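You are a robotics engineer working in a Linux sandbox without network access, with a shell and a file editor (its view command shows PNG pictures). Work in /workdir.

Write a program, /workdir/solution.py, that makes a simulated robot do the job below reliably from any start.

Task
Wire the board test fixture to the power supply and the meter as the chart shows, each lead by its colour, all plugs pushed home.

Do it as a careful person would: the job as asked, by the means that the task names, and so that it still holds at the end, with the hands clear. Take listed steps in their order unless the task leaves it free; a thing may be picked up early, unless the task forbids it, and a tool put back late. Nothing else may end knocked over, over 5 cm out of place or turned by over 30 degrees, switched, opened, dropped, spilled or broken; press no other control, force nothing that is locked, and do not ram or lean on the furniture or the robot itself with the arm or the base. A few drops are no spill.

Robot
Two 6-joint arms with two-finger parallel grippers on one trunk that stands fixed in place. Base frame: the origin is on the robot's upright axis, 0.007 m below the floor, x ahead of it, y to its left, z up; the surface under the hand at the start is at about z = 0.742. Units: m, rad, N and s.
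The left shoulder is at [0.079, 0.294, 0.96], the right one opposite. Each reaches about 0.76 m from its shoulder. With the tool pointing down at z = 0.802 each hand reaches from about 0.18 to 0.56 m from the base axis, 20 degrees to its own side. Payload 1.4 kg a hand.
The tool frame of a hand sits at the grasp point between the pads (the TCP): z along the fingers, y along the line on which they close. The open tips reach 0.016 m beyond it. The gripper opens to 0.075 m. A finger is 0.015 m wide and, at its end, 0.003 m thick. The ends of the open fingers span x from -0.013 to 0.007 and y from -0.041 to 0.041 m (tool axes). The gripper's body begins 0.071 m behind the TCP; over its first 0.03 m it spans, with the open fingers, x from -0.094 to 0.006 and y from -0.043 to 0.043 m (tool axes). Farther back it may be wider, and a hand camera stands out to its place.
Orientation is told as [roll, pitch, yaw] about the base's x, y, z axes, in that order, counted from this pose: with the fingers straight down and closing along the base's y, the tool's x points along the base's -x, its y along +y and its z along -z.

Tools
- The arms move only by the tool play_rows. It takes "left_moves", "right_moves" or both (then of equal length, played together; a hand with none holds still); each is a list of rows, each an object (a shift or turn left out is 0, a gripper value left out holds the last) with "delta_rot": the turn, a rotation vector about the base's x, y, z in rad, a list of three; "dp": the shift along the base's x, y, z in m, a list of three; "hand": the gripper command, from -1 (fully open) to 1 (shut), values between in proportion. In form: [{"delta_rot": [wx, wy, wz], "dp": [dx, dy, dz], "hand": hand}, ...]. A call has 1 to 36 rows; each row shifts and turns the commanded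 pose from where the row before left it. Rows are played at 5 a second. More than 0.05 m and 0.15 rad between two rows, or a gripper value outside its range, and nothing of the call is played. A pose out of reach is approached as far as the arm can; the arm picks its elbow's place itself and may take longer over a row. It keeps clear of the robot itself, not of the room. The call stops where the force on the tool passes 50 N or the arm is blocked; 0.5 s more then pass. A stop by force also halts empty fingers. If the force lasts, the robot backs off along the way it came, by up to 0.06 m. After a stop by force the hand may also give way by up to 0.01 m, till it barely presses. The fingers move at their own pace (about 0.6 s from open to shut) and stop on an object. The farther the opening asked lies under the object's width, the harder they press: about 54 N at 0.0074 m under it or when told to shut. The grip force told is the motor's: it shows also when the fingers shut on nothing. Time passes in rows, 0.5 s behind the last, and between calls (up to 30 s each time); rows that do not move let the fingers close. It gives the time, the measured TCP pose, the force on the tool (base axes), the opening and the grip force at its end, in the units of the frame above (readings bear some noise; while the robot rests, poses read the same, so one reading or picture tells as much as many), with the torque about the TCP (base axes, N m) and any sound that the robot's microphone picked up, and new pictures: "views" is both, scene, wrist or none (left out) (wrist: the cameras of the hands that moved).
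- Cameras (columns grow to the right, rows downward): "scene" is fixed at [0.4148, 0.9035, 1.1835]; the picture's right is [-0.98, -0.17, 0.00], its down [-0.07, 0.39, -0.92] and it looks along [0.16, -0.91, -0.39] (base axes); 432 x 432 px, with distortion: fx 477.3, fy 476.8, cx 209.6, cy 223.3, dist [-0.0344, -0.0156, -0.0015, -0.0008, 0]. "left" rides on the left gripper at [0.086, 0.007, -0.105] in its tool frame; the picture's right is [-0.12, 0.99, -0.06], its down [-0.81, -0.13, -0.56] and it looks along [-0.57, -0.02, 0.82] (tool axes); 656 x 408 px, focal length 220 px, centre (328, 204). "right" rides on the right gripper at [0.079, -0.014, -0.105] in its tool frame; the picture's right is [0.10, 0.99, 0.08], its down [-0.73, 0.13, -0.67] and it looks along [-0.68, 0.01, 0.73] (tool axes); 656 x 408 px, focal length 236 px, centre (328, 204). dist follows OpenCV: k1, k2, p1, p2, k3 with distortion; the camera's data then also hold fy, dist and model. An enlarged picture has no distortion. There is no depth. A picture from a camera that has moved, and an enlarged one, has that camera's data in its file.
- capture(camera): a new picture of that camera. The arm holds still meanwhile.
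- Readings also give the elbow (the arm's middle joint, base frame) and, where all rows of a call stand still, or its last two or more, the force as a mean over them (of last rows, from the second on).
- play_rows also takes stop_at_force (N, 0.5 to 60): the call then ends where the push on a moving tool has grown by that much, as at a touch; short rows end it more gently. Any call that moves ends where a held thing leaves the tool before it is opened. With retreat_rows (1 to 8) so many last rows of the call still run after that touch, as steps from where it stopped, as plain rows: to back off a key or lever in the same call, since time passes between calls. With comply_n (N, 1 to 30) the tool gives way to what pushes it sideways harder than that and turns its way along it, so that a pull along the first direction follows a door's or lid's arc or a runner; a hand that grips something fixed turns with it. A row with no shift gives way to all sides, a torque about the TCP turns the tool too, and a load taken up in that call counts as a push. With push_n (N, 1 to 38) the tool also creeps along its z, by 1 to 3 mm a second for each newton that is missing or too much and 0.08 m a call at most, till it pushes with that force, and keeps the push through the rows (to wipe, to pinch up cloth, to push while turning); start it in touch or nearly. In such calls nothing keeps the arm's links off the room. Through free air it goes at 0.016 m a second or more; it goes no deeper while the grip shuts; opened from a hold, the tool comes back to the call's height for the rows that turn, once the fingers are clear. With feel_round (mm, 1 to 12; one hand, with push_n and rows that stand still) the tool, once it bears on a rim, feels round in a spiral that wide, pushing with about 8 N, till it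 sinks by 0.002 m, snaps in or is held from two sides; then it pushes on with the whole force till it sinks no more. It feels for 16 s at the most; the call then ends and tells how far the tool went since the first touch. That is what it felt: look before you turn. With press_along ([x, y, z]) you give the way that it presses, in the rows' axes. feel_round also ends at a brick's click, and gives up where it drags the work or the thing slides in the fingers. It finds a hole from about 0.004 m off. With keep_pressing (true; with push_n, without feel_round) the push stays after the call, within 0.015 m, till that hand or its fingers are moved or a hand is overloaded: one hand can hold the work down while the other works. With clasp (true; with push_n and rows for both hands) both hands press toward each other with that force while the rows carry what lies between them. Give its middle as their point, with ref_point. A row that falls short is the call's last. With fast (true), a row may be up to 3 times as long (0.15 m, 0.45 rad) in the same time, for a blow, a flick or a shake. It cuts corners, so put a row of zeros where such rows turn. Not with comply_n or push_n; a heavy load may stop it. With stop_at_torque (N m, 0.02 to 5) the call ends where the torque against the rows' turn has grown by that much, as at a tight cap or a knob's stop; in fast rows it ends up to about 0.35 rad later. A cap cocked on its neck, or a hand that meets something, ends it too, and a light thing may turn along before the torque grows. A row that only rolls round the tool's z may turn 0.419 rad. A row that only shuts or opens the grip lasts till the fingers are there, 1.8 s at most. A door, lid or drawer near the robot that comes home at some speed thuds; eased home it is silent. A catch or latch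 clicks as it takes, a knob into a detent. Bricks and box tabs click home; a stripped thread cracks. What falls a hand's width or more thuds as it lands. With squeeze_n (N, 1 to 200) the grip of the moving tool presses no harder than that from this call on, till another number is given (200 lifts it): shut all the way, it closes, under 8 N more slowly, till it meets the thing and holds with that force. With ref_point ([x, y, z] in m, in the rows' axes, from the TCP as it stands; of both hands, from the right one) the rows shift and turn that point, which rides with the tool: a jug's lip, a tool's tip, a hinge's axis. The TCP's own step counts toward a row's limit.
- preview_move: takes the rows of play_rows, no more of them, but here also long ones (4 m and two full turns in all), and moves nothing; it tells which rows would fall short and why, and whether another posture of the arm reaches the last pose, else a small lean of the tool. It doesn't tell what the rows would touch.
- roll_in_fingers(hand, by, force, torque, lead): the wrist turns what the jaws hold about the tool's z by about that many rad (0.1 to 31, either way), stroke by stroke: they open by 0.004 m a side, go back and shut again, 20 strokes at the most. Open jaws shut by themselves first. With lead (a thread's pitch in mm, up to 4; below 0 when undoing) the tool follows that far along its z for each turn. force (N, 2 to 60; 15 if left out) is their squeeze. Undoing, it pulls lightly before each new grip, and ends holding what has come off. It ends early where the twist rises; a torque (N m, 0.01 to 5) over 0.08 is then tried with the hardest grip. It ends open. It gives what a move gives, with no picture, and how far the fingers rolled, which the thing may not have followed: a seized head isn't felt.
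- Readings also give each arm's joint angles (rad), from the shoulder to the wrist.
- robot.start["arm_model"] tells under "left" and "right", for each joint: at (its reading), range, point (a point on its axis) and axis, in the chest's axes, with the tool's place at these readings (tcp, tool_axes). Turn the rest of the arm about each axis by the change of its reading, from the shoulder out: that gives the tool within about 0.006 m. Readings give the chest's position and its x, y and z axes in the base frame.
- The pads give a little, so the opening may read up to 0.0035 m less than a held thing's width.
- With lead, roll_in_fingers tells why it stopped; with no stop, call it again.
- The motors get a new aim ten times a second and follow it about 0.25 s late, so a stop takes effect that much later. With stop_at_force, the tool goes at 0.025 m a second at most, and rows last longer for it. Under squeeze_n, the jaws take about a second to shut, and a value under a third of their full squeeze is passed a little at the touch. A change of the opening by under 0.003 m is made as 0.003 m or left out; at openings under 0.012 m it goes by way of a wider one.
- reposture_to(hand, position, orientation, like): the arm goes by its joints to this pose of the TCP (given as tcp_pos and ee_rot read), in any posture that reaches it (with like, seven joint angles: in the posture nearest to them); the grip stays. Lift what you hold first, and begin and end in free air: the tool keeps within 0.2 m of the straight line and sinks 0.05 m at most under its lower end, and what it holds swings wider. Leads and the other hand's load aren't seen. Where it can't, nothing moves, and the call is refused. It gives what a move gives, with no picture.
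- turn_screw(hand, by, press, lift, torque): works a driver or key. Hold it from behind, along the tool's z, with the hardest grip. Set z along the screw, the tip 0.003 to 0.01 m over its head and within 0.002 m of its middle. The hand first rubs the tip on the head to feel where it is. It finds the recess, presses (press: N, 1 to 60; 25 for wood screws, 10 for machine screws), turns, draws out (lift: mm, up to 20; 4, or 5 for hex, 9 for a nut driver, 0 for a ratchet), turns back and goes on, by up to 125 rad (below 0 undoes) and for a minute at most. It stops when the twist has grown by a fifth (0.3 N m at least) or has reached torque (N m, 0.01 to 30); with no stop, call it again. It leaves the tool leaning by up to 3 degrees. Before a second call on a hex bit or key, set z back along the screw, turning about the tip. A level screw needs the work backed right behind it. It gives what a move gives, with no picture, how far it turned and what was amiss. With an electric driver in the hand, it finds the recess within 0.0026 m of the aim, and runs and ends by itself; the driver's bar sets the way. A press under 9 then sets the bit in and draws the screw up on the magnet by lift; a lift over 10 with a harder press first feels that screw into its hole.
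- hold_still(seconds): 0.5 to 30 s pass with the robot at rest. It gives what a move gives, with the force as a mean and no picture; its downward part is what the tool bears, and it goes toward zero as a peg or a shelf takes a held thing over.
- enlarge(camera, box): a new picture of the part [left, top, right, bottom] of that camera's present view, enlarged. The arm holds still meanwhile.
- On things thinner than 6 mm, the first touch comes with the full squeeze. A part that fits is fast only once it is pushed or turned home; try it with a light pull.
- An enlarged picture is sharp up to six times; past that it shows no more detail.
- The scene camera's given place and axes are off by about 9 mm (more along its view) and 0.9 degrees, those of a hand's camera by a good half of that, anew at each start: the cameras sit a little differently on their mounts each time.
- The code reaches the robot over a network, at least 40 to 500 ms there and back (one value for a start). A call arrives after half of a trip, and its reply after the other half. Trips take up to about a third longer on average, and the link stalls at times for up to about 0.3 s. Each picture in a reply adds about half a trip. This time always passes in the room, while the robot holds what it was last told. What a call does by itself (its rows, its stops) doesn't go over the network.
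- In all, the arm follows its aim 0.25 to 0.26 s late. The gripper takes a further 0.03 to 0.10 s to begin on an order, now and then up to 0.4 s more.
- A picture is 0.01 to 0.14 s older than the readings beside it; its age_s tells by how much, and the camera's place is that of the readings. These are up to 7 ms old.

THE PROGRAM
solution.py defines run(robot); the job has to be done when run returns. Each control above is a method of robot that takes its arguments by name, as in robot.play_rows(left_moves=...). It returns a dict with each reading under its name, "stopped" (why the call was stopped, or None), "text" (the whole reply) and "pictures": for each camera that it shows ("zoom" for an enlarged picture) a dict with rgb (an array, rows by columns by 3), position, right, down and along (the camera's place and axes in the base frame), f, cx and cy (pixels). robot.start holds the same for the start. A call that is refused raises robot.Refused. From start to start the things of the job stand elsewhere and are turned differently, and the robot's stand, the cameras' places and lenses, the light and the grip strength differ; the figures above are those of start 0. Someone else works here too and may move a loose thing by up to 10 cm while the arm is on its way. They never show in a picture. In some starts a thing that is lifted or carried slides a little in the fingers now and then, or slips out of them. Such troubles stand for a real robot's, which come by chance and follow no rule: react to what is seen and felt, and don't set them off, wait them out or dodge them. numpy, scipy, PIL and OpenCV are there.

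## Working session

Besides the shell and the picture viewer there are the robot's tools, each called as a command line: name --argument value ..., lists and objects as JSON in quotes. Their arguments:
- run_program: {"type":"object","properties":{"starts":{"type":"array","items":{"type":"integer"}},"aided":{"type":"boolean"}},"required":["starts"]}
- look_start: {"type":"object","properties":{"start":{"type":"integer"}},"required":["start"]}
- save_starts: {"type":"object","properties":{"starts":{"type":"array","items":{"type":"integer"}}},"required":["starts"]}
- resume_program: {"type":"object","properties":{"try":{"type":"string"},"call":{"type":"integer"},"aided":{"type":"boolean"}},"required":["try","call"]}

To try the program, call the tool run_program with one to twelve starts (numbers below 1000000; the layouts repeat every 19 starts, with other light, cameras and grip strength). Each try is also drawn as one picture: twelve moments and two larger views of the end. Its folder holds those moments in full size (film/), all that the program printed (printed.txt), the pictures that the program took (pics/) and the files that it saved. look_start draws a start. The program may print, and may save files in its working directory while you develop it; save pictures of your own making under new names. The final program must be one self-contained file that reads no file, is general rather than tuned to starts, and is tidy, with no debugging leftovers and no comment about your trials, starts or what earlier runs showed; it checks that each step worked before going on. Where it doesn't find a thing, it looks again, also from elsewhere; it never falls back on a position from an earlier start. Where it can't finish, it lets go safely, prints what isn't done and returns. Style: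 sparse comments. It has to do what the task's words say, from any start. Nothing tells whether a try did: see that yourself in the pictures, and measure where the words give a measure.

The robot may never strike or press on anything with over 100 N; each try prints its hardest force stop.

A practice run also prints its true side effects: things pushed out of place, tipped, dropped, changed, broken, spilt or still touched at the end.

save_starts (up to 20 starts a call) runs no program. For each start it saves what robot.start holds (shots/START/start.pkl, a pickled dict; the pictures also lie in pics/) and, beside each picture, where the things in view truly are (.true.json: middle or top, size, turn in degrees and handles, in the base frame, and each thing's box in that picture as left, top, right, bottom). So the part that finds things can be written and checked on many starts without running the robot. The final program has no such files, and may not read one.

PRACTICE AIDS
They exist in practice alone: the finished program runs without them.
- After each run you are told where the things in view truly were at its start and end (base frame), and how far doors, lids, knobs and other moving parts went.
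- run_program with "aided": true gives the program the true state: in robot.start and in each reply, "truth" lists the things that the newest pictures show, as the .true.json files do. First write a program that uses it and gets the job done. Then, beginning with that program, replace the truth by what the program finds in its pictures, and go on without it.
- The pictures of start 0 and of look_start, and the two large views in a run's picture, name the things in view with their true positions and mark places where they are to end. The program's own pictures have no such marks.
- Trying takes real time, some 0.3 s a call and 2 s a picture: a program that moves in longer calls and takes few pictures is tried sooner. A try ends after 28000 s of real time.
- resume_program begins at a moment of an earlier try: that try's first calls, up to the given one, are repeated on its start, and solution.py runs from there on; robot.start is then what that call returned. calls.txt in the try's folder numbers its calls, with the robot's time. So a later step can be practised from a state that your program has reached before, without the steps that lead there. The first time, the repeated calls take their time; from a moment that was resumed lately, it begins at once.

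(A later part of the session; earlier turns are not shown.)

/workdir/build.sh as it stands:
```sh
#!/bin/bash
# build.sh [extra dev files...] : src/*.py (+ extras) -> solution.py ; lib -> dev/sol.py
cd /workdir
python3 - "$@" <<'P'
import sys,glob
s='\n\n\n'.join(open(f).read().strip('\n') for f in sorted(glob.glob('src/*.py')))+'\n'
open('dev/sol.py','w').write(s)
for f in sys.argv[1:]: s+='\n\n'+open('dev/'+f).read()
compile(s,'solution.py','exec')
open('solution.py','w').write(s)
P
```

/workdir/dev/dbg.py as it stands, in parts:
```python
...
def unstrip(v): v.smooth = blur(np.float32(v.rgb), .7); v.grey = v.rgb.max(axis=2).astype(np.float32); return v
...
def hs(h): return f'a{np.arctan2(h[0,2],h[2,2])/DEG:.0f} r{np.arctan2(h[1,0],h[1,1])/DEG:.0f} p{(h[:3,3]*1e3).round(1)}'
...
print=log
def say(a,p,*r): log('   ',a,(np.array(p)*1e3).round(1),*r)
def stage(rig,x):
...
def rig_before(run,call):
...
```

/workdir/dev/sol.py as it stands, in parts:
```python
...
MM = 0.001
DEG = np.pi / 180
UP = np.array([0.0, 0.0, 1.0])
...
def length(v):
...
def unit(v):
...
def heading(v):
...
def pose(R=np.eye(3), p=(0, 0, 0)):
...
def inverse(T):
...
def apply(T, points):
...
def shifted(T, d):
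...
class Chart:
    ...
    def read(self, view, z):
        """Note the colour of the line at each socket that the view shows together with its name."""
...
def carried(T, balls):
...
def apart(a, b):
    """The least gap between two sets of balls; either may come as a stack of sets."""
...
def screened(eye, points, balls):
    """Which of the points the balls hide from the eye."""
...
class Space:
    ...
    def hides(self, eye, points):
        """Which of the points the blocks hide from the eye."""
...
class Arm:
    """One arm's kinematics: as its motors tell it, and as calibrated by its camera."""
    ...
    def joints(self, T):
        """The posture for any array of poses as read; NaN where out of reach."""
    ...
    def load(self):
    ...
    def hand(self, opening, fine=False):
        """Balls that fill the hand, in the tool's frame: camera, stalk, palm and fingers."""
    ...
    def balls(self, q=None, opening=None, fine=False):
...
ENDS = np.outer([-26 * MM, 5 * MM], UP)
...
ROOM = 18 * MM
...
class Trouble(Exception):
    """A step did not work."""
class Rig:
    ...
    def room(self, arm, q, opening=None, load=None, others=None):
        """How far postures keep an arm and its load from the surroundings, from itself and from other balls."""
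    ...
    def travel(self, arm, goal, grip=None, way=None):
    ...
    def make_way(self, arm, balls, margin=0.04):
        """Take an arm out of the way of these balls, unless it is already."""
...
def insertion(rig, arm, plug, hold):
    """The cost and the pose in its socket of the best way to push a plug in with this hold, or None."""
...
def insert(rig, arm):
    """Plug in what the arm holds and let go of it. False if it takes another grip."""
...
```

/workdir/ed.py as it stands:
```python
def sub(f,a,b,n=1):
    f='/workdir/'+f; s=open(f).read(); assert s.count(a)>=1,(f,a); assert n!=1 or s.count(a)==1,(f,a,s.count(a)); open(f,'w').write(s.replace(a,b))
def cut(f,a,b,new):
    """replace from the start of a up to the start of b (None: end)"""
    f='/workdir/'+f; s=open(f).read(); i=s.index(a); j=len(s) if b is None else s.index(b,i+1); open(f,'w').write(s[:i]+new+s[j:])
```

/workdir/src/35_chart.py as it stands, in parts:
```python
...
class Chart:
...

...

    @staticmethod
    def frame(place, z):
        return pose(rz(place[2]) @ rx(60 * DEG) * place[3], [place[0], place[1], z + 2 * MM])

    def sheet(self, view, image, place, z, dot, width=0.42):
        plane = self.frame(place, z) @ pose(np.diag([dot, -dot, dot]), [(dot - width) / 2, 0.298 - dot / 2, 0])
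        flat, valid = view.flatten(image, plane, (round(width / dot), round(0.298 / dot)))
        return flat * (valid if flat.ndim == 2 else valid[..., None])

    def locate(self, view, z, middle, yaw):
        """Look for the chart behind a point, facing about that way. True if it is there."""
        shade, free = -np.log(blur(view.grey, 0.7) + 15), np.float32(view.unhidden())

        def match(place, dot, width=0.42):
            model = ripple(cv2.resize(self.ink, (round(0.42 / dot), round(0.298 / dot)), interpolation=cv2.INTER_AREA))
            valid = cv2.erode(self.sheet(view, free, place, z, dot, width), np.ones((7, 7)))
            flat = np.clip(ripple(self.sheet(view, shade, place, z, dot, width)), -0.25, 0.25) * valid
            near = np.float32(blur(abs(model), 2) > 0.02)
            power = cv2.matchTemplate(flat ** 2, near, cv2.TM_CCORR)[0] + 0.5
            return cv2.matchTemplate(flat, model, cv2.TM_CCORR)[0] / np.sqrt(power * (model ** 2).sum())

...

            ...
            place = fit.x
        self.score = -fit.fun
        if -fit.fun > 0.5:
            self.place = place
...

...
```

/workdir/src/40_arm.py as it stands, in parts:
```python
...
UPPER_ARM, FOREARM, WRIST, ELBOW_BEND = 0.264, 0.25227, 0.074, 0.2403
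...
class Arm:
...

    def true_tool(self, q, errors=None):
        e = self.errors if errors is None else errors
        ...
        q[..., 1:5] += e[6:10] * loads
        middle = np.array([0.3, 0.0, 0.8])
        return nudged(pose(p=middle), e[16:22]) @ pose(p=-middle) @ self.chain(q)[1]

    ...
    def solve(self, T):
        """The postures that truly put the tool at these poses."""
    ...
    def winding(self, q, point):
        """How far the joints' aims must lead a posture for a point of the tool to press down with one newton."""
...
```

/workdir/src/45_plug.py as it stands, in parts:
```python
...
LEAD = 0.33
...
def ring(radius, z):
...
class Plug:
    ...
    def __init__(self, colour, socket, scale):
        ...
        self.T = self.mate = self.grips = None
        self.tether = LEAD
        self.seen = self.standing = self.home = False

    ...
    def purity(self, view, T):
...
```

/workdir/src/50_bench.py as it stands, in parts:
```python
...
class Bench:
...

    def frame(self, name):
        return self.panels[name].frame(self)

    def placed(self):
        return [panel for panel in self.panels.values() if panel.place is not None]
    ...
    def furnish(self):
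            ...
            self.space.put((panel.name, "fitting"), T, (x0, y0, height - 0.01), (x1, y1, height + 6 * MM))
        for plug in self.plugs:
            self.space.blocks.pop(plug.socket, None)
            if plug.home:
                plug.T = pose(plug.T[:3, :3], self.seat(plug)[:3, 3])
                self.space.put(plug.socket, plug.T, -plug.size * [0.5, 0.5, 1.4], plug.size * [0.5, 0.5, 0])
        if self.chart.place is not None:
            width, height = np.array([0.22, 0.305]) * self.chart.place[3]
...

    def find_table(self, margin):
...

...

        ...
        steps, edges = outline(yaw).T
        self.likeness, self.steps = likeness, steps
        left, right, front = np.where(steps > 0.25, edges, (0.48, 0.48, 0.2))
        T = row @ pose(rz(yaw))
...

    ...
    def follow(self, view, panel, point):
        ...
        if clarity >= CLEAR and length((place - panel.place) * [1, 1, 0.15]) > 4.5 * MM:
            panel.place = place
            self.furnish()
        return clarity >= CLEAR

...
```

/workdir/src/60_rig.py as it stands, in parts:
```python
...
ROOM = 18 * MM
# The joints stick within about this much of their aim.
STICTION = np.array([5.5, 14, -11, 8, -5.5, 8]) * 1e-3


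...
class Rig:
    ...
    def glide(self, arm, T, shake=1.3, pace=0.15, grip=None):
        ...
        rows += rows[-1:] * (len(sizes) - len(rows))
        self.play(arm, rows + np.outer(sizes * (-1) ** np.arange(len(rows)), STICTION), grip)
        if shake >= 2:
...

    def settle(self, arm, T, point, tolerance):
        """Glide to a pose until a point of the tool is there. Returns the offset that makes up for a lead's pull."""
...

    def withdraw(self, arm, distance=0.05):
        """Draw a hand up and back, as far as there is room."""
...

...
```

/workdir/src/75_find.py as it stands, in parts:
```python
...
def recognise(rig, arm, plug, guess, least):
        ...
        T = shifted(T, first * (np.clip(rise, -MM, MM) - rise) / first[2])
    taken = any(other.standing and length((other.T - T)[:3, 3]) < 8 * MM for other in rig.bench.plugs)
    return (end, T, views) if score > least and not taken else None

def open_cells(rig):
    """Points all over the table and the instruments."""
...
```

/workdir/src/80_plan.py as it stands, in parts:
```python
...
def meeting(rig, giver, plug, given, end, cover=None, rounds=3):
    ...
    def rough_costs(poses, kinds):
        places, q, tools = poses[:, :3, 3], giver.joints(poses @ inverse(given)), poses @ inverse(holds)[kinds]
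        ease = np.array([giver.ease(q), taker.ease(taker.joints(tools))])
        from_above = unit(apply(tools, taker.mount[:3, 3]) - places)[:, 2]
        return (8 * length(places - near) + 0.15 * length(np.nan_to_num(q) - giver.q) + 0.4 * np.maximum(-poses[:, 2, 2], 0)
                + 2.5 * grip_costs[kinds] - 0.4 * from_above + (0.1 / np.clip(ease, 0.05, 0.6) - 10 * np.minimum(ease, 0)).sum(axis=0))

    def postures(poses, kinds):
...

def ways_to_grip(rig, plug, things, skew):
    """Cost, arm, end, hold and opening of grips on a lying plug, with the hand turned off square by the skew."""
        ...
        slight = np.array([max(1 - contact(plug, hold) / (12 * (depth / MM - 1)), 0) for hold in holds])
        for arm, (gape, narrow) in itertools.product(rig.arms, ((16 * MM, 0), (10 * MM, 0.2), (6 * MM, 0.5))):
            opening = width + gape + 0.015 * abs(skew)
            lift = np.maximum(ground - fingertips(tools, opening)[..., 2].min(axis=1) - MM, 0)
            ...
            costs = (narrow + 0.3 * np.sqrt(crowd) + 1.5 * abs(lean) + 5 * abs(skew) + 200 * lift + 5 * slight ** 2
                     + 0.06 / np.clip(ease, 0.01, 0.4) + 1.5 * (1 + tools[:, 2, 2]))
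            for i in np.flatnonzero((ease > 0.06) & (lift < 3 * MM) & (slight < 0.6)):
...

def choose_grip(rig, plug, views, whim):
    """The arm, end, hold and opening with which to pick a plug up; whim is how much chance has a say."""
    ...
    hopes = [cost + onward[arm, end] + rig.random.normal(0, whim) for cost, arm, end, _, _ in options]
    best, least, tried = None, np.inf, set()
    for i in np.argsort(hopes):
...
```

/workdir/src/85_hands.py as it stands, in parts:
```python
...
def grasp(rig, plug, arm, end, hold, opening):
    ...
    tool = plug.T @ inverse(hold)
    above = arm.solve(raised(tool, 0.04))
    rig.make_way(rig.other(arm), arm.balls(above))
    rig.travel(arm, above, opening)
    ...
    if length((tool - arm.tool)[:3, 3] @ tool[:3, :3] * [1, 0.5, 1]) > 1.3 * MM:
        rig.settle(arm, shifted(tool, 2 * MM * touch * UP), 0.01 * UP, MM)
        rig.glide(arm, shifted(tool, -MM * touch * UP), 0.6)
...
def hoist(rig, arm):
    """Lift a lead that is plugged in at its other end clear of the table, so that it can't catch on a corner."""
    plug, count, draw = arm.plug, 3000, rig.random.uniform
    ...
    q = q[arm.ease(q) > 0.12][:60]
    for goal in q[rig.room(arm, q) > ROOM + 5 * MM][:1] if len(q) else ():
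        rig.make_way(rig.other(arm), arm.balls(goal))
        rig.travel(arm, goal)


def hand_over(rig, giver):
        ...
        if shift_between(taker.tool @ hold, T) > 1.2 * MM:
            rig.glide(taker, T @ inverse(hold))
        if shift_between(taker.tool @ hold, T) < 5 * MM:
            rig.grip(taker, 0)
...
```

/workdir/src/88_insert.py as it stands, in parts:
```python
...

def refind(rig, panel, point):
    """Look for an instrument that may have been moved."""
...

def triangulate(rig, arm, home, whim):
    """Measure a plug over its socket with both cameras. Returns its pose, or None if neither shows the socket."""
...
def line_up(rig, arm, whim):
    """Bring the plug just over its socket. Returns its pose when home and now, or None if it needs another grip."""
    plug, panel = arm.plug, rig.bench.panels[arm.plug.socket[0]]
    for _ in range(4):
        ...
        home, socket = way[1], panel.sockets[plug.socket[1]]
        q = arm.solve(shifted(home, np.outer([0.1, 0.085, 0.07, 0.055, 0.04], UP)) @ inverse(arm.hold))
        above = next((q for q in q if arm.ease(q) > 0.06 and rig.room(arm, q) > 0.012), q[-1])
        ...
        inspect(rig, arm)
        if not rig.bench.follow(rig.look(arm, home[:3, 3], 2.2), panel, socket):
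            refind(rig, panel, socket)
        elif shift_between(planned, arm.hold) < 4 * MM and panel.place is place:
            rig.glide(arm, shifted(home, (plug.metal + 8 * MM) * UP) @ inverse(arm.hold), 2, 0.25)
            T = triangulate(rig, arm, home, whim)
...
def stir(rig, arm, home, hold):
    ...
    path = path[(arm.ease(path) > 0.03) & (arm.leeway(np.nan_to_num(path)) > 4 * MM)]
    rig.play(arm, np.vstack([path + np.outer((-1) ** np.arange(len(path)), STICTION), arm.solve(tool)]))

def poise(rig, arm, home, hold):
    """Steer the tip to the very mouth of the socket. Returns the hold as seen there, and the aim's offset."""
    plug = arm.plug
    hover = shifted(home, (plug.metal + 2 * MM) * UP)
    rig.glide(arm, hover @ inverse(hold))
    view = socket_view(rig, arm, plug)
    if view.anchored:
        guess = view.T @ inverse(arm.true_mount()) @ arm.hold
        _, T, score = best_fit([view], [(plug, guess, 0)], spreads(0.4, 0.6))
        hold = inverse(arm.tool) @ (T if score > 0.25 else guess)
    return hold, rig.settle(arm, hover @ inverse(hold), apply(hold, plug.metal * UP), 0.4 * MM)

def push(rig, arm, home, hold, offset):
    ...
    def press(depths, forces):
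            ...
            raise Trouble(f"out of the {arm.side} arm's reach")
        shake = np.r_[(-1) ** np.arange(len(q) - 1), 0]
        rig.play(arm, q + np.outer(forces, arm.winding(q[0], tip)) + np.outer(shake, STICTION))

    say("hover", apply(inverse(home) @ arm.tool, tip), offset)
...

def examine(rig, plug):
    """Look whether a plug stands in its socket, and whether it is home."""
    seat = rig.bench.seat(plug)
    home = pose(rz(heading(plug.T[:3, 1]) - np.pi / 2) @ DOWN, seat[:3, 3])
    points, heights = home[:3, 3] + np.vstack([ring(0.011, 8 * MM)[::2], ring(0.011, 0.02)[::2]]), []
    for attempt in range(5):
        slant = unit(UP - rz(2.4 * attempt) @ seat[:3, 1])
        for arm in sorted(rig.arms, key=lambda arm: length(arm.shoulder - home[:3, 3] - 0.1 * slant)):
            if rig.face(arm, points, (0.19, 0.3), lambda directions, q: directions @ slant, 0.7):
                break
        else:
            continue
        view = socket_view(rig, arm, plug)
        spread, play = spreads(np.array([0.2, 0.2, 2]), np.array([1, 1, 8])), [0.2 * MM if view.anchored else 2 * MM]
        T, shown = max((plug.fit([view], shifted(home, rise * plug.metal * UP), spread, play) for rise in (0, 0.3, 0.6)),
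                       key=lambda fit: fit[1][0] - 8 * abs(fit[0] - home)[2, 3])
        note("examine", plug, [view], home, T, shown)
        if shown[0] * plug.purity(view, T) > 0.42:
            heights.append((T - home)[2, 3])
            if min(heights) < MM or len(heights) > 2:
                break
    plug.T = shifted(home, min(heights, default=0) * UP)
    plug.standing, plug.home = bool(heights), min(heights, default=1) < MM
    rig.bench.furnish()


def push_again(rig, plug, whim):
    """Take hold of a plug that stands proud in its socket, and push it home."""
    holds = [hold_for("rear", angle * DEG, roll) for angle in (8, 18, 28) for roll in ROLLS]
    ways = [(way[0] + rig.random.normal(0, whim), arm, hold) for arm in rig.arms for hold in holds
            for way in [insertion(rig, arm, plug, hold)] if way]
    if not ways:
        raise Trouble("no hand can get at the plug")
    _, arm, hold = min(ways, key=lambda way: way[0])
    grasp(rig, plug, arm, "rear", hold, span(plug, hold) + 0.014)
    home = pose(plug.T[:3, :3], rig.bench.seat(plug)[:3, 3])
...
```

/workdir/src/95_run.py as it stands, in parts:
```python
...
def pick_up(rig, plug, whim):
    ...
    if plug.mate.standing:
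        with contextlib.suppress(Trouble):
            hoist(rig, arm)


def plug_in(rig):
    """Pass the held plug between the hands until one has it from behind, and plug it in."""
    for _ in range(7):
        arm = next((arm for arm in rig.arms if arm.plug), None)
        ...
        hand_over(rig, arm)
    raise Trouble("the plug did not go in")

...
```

View /workdir/v/a.png

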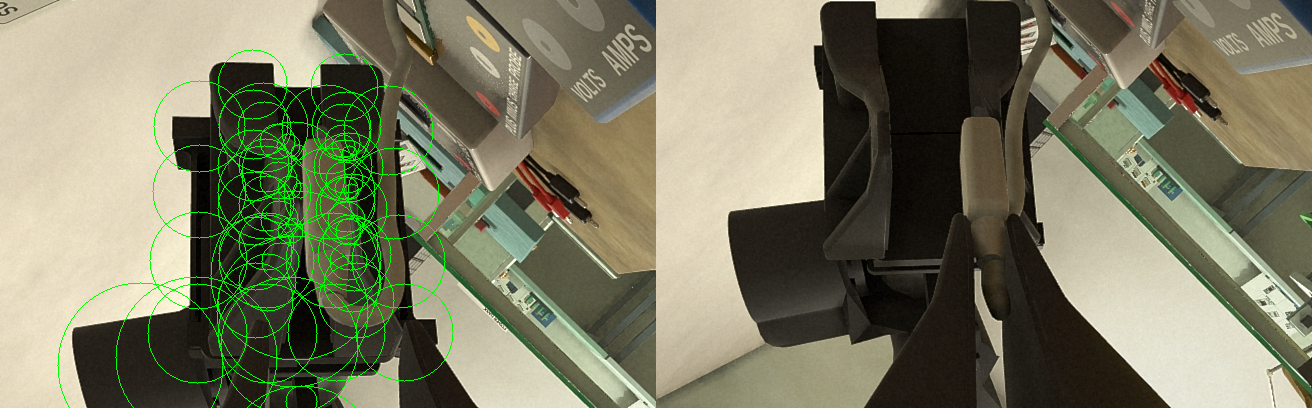

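```bash
cd /workdir; cp -r src src_old3; cat > /tmp/p.py <<'E'
from ed import *
f='src/40_arm.py'
cut(f,"    def true_tool(self, q, errors=None):","        middle = np.array([0.3",'''    @staticmethod
    def loads(q):
        """The torques of the arm's weight on its second to fifth joint."""
        pitch, side = q[..., 1] + q[..., 2] + q[..., 3], q[..., 4] - np.pi / 2
        wrist = (0.94 + 0.62 * np.cos(side)) * np.sin(pitch)
        elbow = wrist + 5.4 * np.sin(q[..., 1] + q[..., 2] - ELBOW_BEND)
        return np.stack([elbow + 8.8 * np.sin(q[..., 1]), elbow, wrist, 0.62 * np.sin(side) * np.cos(pitch)], axis=-1)

    def trembling(self, path, sizes=1.0):
        """A path that swings to and fro by so many times the span within which the joints stick."""
        shoulder, elbow = abs(self.loads(path[-1])[:2])
        span = np.array([5.5, 5 + max(shoulder, 7), -5 - 1.3 * max(elbow, 4), 8, -5.5, 8]) * 1e-3
        return path + np.outer(sizes * (-1) ** np.arange(len(path), 0, -1), span)

    def true_tool(self, q, errors=None):
        e = self.errors if errors is None else errors
        sag = e[6:10] * self.loads(np.asarray(q))
        q = q + e[:6]
        q[..., 1:5] += sag
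''')
f='src/60_rig.py'
sub(f,'''# The joints stick within about this much of their aim.
STICTION = np.array([5.5, 14, -11, 8, -5.5, 8]) * 1e-3
''','')
sub(f,"self.play(arm, rows + np.outer(sizes * (-1) ** np.arange(len(rows)), STICTION), grip)","self.play(arm, arm.trembling(rows, sizes), grip)")
cut(f,"    def settle(","    def withdraw(",'''    def settle(self, arm, T, point, tolerance, rounds):
        """Glide to a pose until a point of the tool is there. Returns the offset that makes up for a lead's pull."""
        offset = np.zeros(3)
        for i in range(rounds):
            self.glide(arm, shifted(T, offset))
            miss = apply(T, point) - apply(arm.tool, point)
            if length(miss * [1, 1, 0.4]) < (1 + 0.18 * i) * tolerance or i == rounds - 1:
                return offset
            offset = np.clip(offset + 0.6 * miss, -8 * MM, 8 * MM)

''')
f='src/88_insert.py'
sub(f,"rig.play(arm, np.vstack([path + np.outer((-1) ** np.arange(len(path)), STICTION), arm.solve(tool)]))","rig.play(arm, arm.trembling(np.vstack([path, arm.solve(tool)])))")
sub(f,"apply(hold, plug.metal * UP), 0.4 * MM)","apply(hold, plug.metal * UP), 0.4 * MM, 12)")
sub(f,'''        shake = np.r_[(-1) ** np.arange(len(q) - 1), 0]
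        rig.play(arm, q + np.outer(forces, arm.winding(q[0], tip)) + np.outer(shake, STICTION))
''','''        rig.play(arm, arm.trembling(q + np.outer(forces, arm.winding(q[0], tip)), np.r_[np.ones(len(q) - 1), 0]))
''')
cut(f,"def refind(","def triangulate(",'''def unmoved(rig, view, plug):
    """Whether a view shows the plug's instrument in its place. If it does not, the instrument is looked for."""
    bench, panel = rig.bench, rig.bench.panels[plug.socket[0]]
    place, socket = panel.place, panel.sockets[plug.socket[1]]
    if bench.follow(view, panel, socket):
        return panel.place is place
    for attempt in range(3):
        middle = apply(panel.frame(bench), [0, 0, 0.02])
        arm = min(rig.arms, key=lambda arm: length(arm.shoulder - middle) + bool(arm.plug))
        slant = unit(UP + rig.random.normal(0, 0.2 * attempt, 3))
        if rig.face(arm, middle + ring(0.07, 0), (0.24, 0.45), lambda directions, q: directions @ slant, 0.6):
            if bench.follow(rig.look(arm), panel, socket):
                break
    return False


''')
cut(f,"    plug, panel = arm.plug, rig.bench.panels[arm.plug.socket[0]]","        q = arm.solve(shifted(home, np.outer([0.1",'''    plug = arm.plug
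    for _ in range(4):
        way, planned = insertion(rig, arm, plug, arm.hold), arm.hold
        if way is None:
            return None
        home = way[1]
''')
cut(f,"        if not rig.bench.follow(rig.look(arm, home","            rig.glide(arm, shifted(home, (plug.metal + 8",'''        if unmoved(rig, rig.look(arm, home[:3, 3], 2.2), plug) and shift_between(planned, arm.hold) < 4 * MM:
''')
cut(f,"def examine(","def push_again(",'''def examine(rig, plug):
    """Look whether a plug still stands in its socket, and whether it is home."""
    heights, blanks = [], 0
    for attempt in range(7):
        seat = rig.bench.seat(plug)
        home = pose(rz(heading(plug.T[:3, 1]) - np.pi / 2) @ DOWN, seat[:3, 3])
        points = home[:3, 3] + np.vstack([ring(0.011, 8 * MM)[::2], ring(0.011, 0.02)[::2]])
        slant = unit(UP - rz(2.4 * attempt) @ seat[:3, 1])
        for arm in sorted(rig.arms, key=lambda arm: length(arm.shoulder - home[:3, 3] - 0.1 * slant)):
            if rig.face(arm, points, (0.19, 0.3), lambda directions, q: directions @ slant, 0.7):
                break
        else:
            continue
        view = socket_view(rig, arm, plug)
        spread, play = spreads(np.array([0.2, 0.2, 2]), np.array([1, 1, 8])), [0.2 * MM if view.anchored else 2 * MM]
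        guesses = [shifted(home, rise * plug.metal * UP) for rise in (0, 0.3, 0.6)]
        guesses += [home @ pose(rz(roll * DEG)) for roll in (-30, 30) if plug.kind == "banana"]
        T, shown = max((plug.fit([view], guess, spread, play) for guess in guesses),
                       key=lambda fit: fit[1][0] - 8 * abs(fit[0] - home)[2, 3])
        note("examine", plug, [view], home, T, shown)
        if shown[0] * plug.purity(view, T) > 0.42:
            heights.append((T - home)[2, 3])
            plug.T = shifted(home, min(heights) * UP)
        elif view.anchored:
            blanks += 1
        else:
            unmoved(rig, rig.look(arm), plug)
        if min(heights, default=1) < MM or len(heights) > 2 or blanks > 3:
            break
    if heights or blanks > 2:
        plug.standing, plug.home = bool(heights), min(heights, default=1) < MM
    rig.bench.furnish()


''')
f='src/50_bench.py'
sub(f,'''                plug.T = pose(plug.T[:3, :3], self.seat(plug)[:3, 3])
''','')
sub(f,'''            panel.place = place
            self.furnish()
''','''            for plug in self.plugs:
                if plug.standing and plug.socket[0] == panel.name:
                    plug.T = panel.frame(self, place) @ np.linalg.inv(panel.frame(self)) @ plug.T
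            panel.place = place
            self.furnish()
''')
sub(f,'''    def frame(self, name):
        return self.panels[name].frame(self)

''','')
sub(f,'''        self.likeness, self.steps = likeness, steps
''','')
sub('src/35_chart.py','''        self.score = -fit.fun
''','')
f='src/75_find.py'
cut(f,"    taken = any(other.standing","def open_cells",'''    plugged = T[2, 2] < -0.9 and T[2, 3] > rig.bench.z + 0.022
    return (end, T, views) if score > least and not plugged else None


''')
f='src/85_hands.py'
sub(f,"0.01 * UP, MM)","0.01 * UP, MM, 4)")
sub(f,'''            rig.glide(taker, T @ inverse(hold))
''','''            rig.settle(taker, T @ inverse(hold), 0.01 * UP, 1.3 * MM, 5)
''')
f='src/45_plug.py'
sub(f,"        self.tether = LEAD\n","        self.tether, self.approaches = LEAD, []\n")
E
python3 /tmp/p.py; grep -n "bench.frame\|self.frame(" src/*.py
```

```text
src/35_chart.py:29:        plane = self.frame(place, z) @ pose(np.diag([dot, -dot, dot]), [(dot - width) / 2, 0.298 - dot / 2, 0])
```

```bash
cd /workdir; cat > /tmp/p.py <<'E'
from ed import *
f='src/80_plan.py'
cut(f,"def choose_grip(","    best, least, tried =",'''def hindrance(rig, arm, plug, tools):
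    """The cost of grips whose camera is hidden from the plug, that crowd the leads in place, or that have been tried."""
    eyes, loops = apply(tools, arm.mount[:3, 3]), rig.bench.loops()
    costs = -12 * np.minimum(apart(carried(tools, arm.hand(0)[:21]), loops), 0)
    for point in apply(plug.T, ENDS):
        costs += 0.8 * rig.space.hides(point, eyes - 0.015 * UP) + 0.2 * screened(point, eyes, loops * [1, 1, 1, 0.5])
    for tool in plug.approaches:
        costs += 0.7 * np.exp(-(length(eyes - apply(tool, arm.mount[:3, 3])) / 0.07) ** 2)
    return costs


def choose_grip(rig, plug, views, whim):
    """The arm, end, hold and opening with which to pick a plug up; whim is how much chance has a say."""
    things, dead_end = litter(rig.bench, plug, views), 5.0
    options = [option for skew in (0, 10, -10, 22, -22) for option in ways_to_grip(rig, plug, things, skew * DEG)]
    onward = {(rig.other(arm), OTHER_END[end]): min(grips, default=[dead_end])[0] for (arm, end), grips in plug.grips.items()}
    hopes = [cost + onward[arm, end] + rig.random.normal(0, whim) for cost, arm, end, _, _ in options]
''')
sub(f,'''        for arm, (gape, narrow) in itertools.product(rig.arms, ((16 * MM, 0), (10 * MM, 0.2), (6 * MM, 0.5))):
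''','''        for arm, (gape, narrow) in itertools.product(rig.arms, ((16 * MM, 0), (10 * MM, 0.2), (6 * MM, 0.5))) if len(holds) else ():
''')
sub(f,"+ 1.5 * (1 + tools[:, 2, 2]))","+ 1.5 * (1 + tools[:, 2, 2]) + hindrance(rig, arm, plug, tools))")
s=open('/workdir/'+f).read(); i=s.index('def hindrance'); j=s.index('def choose_grip'); h=s[i:j]; s=s[:i]+s[j:]; k=s.index('def ways_to_grip'); open('/workdir/'+f,'w').write(s[:k]+h+s[k:])
f='src/85_hands.py'
sub(f,'''    above = arm.solve(raised(tool, 0.04))
''','''    plug.approaches.append(tool)
    above = arm.solve(raised(tool, 0.04))
''')
f='src/95_run.py'
cut(f,"    for _ in range(7):","    raise Trouble(\"the plug did not go in\")",'''    holders = []
    for _ in range(8):
        arm = next((arm for arm in rig.arms if arm.plug), None)
        arm and stage(rig, arm)
        if arm is None or insert(rig, arm):
            return
        holders.append(arm)
        if holders[-3:] == [arm] * 3:
            hoist(rig, arm)
        hand_over(rig, arm)
''')
sub(f,'''        with contextlib.suppress(Trouble):
            hoist(rig, arm)
''','''        hoist(rig, arm)
''')
f='src/85_hands.py'
sub(f,'''"""Lift a lead that is plugged in at its other end clear of the table, so that it can't catch on a corner."""''','''"""Lift a lead high over its other end, so that its cord can't catch on a corner."""''')
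sub(f,'''    for goal in q[rig.room(arm, q) > ROOM + 5 * MM][:1] if len(q) else ():
        rig.make_way(rig.other(arm), arm.balls(goal))
        rig.travel(arm, goal)
''','''    with contextlib.suppress(Trouble):
        for goal in q[rig.room(arm, q) > ROOM + 5 * MM][:1] if len(q) else ():
            rig.make_way(rig.other(arm), arm.balls(goal))
            rig.travel(arm, goal)
''')
f='src/80_plan.py'
sub(f,'''        places, q, tools = poses[:, :3, 3], giver.joints(poses @ inverse(given)), poses @ inverse(holds)[kinds]
        ease = np.array([giver.ease(q), taker.ease(taker.joints(tools))])
        from_above = unit(apply(tools, taker.mount[:3, 3]) - places)[:, 2]
        return (8 * length(places - near) + 0.15 * length(np.nan_to_num(q) - giver.q) + 0.4 * np.maximum(-poses[:, 2, 2], 0)
                + 2.5 * grip_costs[kinds] - 0.4 * from_above + (0.1 / np.clip(ease, 0.05, 0.6) - 10 * np.minimum(ease, 0)).sum(axis=0))
''','''        places, tools = poses[:, :3, 3], poses @ inverse(holds)[kinds]
        q = np.array([giver.joints(poses @ inverse(given)), taker.joints(tools)])
        ease, q = np.array([giver.ease(q[0]), taker.ease(q[1])]), np.nan_to_num(q)
        effort = 0.1 / np.clip(ease, 0.05, 0.6) - 10 * np.minimum(ease, 0) + 0.15 * np.maximum(Arm.loads(q)[..., 0] - 12, 0)
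        from_above = unit(apply(tools, taker.mount[:3, 3]) - places)[:, 2]
        return (8 * length(places - near) + 0.15 * length(q[0] - giver.q) + 0.4 * np.maximum(-poses[:, 2, 2], 0)
                + 2.5 * grip_costs[kinds] - 0.4 * from_above + effort.sum(axis=0))
''')
E
python3 /tmp/p.py; ./build.sh; cd dev; cat > /tmp/a.py <<'E'
from dbg import *
run='033_start40'; rig=rig_before(run,508); b=rig.bench
for p in b.plugs: p.approaches=[]
pl=[p for p in b.plugs if p.socket==('supply','MINUS')][0]
fs=[pickle.load(open(f,'rb')) for f in sorted(glob.glob(f'/workdir/runs/{run}/fit*.pkl'))]
f=[f for f in fs if f[1]=='black' and len(f[3])==2][0]; pl.T=f[5]
for k in range(3):
    t=time.time(); arm,end,hold,op=choose_grip(rig,pl,[unstrip(v) for v in f[3]],0); tool=pl.T@inverse(hold)
    print(arm.side,end,hs(hold),op,apply(tool,arm.mount[:3,3]),hindrance(rig,arm,pl,tool[None]),time.time()-t); pl.approaches.append(tool)
E
python3 - < /tmp/a.py
```

```text
right rear a-75 r180 p[-23.4   0.   18.4] 0.026546212766278172 [0.3974 0.1155 0.831 ] [1.0087] 1.2888739109039307
right rear a-75 r180 p[-23.4   0.   18.4] 0.026546212766278172 [0.3974 0.1155 0.831 ] [1.7087] 1.4520759582519531
right rear a-75 r180 p[-23.4   0.   18.4] 0.026546212766278172 [0.3974 0.1155 0.831 ] [2.4087] 1.5864803791046143
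```

```bash
cd /workdir; ls; wc -l src/*.py; cat build.sh exp.sh dev/full.py
```

```text
build.sh
dev
ed.py
exp.sh
lag.sh
lagstat.py
lay.py
lg.py
mon.py
pics
pics.py
runs
shots
solution.py
src
src_old1
src_old2
src_old3
start0
t1.py
tm.py
v
    17 src/00_head.py
     2 src/01_note.py
    77 src/10_geom.py
    99 src/15_prints.py
    14 src/16_chartprint.py
    82 src/20_view.py
   167 src/30_panel.py
    83 src/35_chart.py
    90 src/38_shape.py
   159 src/40_arm.py
   139 src/45_plug.py
   209 src/50_bench.py
   252 src/60_rig.py
   112 src/70_survey.py
   220 src/75_find.py
   238 src/80_plan.py
   168 src/85_hands.py
   227 src/88_insert.py
    93 src/95_run.py
  2448 total
#!/bin/bash
# build.sh [extra dev files...] : src/*.py (+ extras) -> solution.py ; lib -> dev/sol.py
cd /workdir
python3 - "$@" <<'P'
import sys,glob
s='\n\n\n'.join(open(f).read().strip('\n') for f in sorted(glob.glob('src/*.py')))+'\n'
open('dev/sol.py','w').write(s)
for f in sys.argv[1:]: s+='\n\n'+open('dev/'+f).read()
compile(s,'solution.py','exec')
open('solution.py','w').write(s)
P
#!/bin/bash
cd /workdir; ./build.sh; (echo "import sys; sys.path.insert(0,'/workdir/dev'); sys.dont_write_bytecode=True"; echo "from dbg import *"; cat dev/$1) > solution.py
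LIMIT=8
class Enough(Exception): pass
def run(robot):
    t0=time.time(); r=Spy(robot); rig=Rig(r); count=[0]
    def pr(*a):
        both('  !',r.n,*a); count[0]+=1
        if count[0]>=LIMIT: raise Enough()
    sol.print=pr
    try:
        rig.bench.plugs=list_plugs(rig,survey(rig)); wire(rig); park(rig)
    except Enough: pass
    except Exception: both(traceback.format_exc()[-700:])
    both('HOME',sum(p.home for p in rig.bench.plugs),'real',round(time.time()-t0)); save_rig(rig)
```

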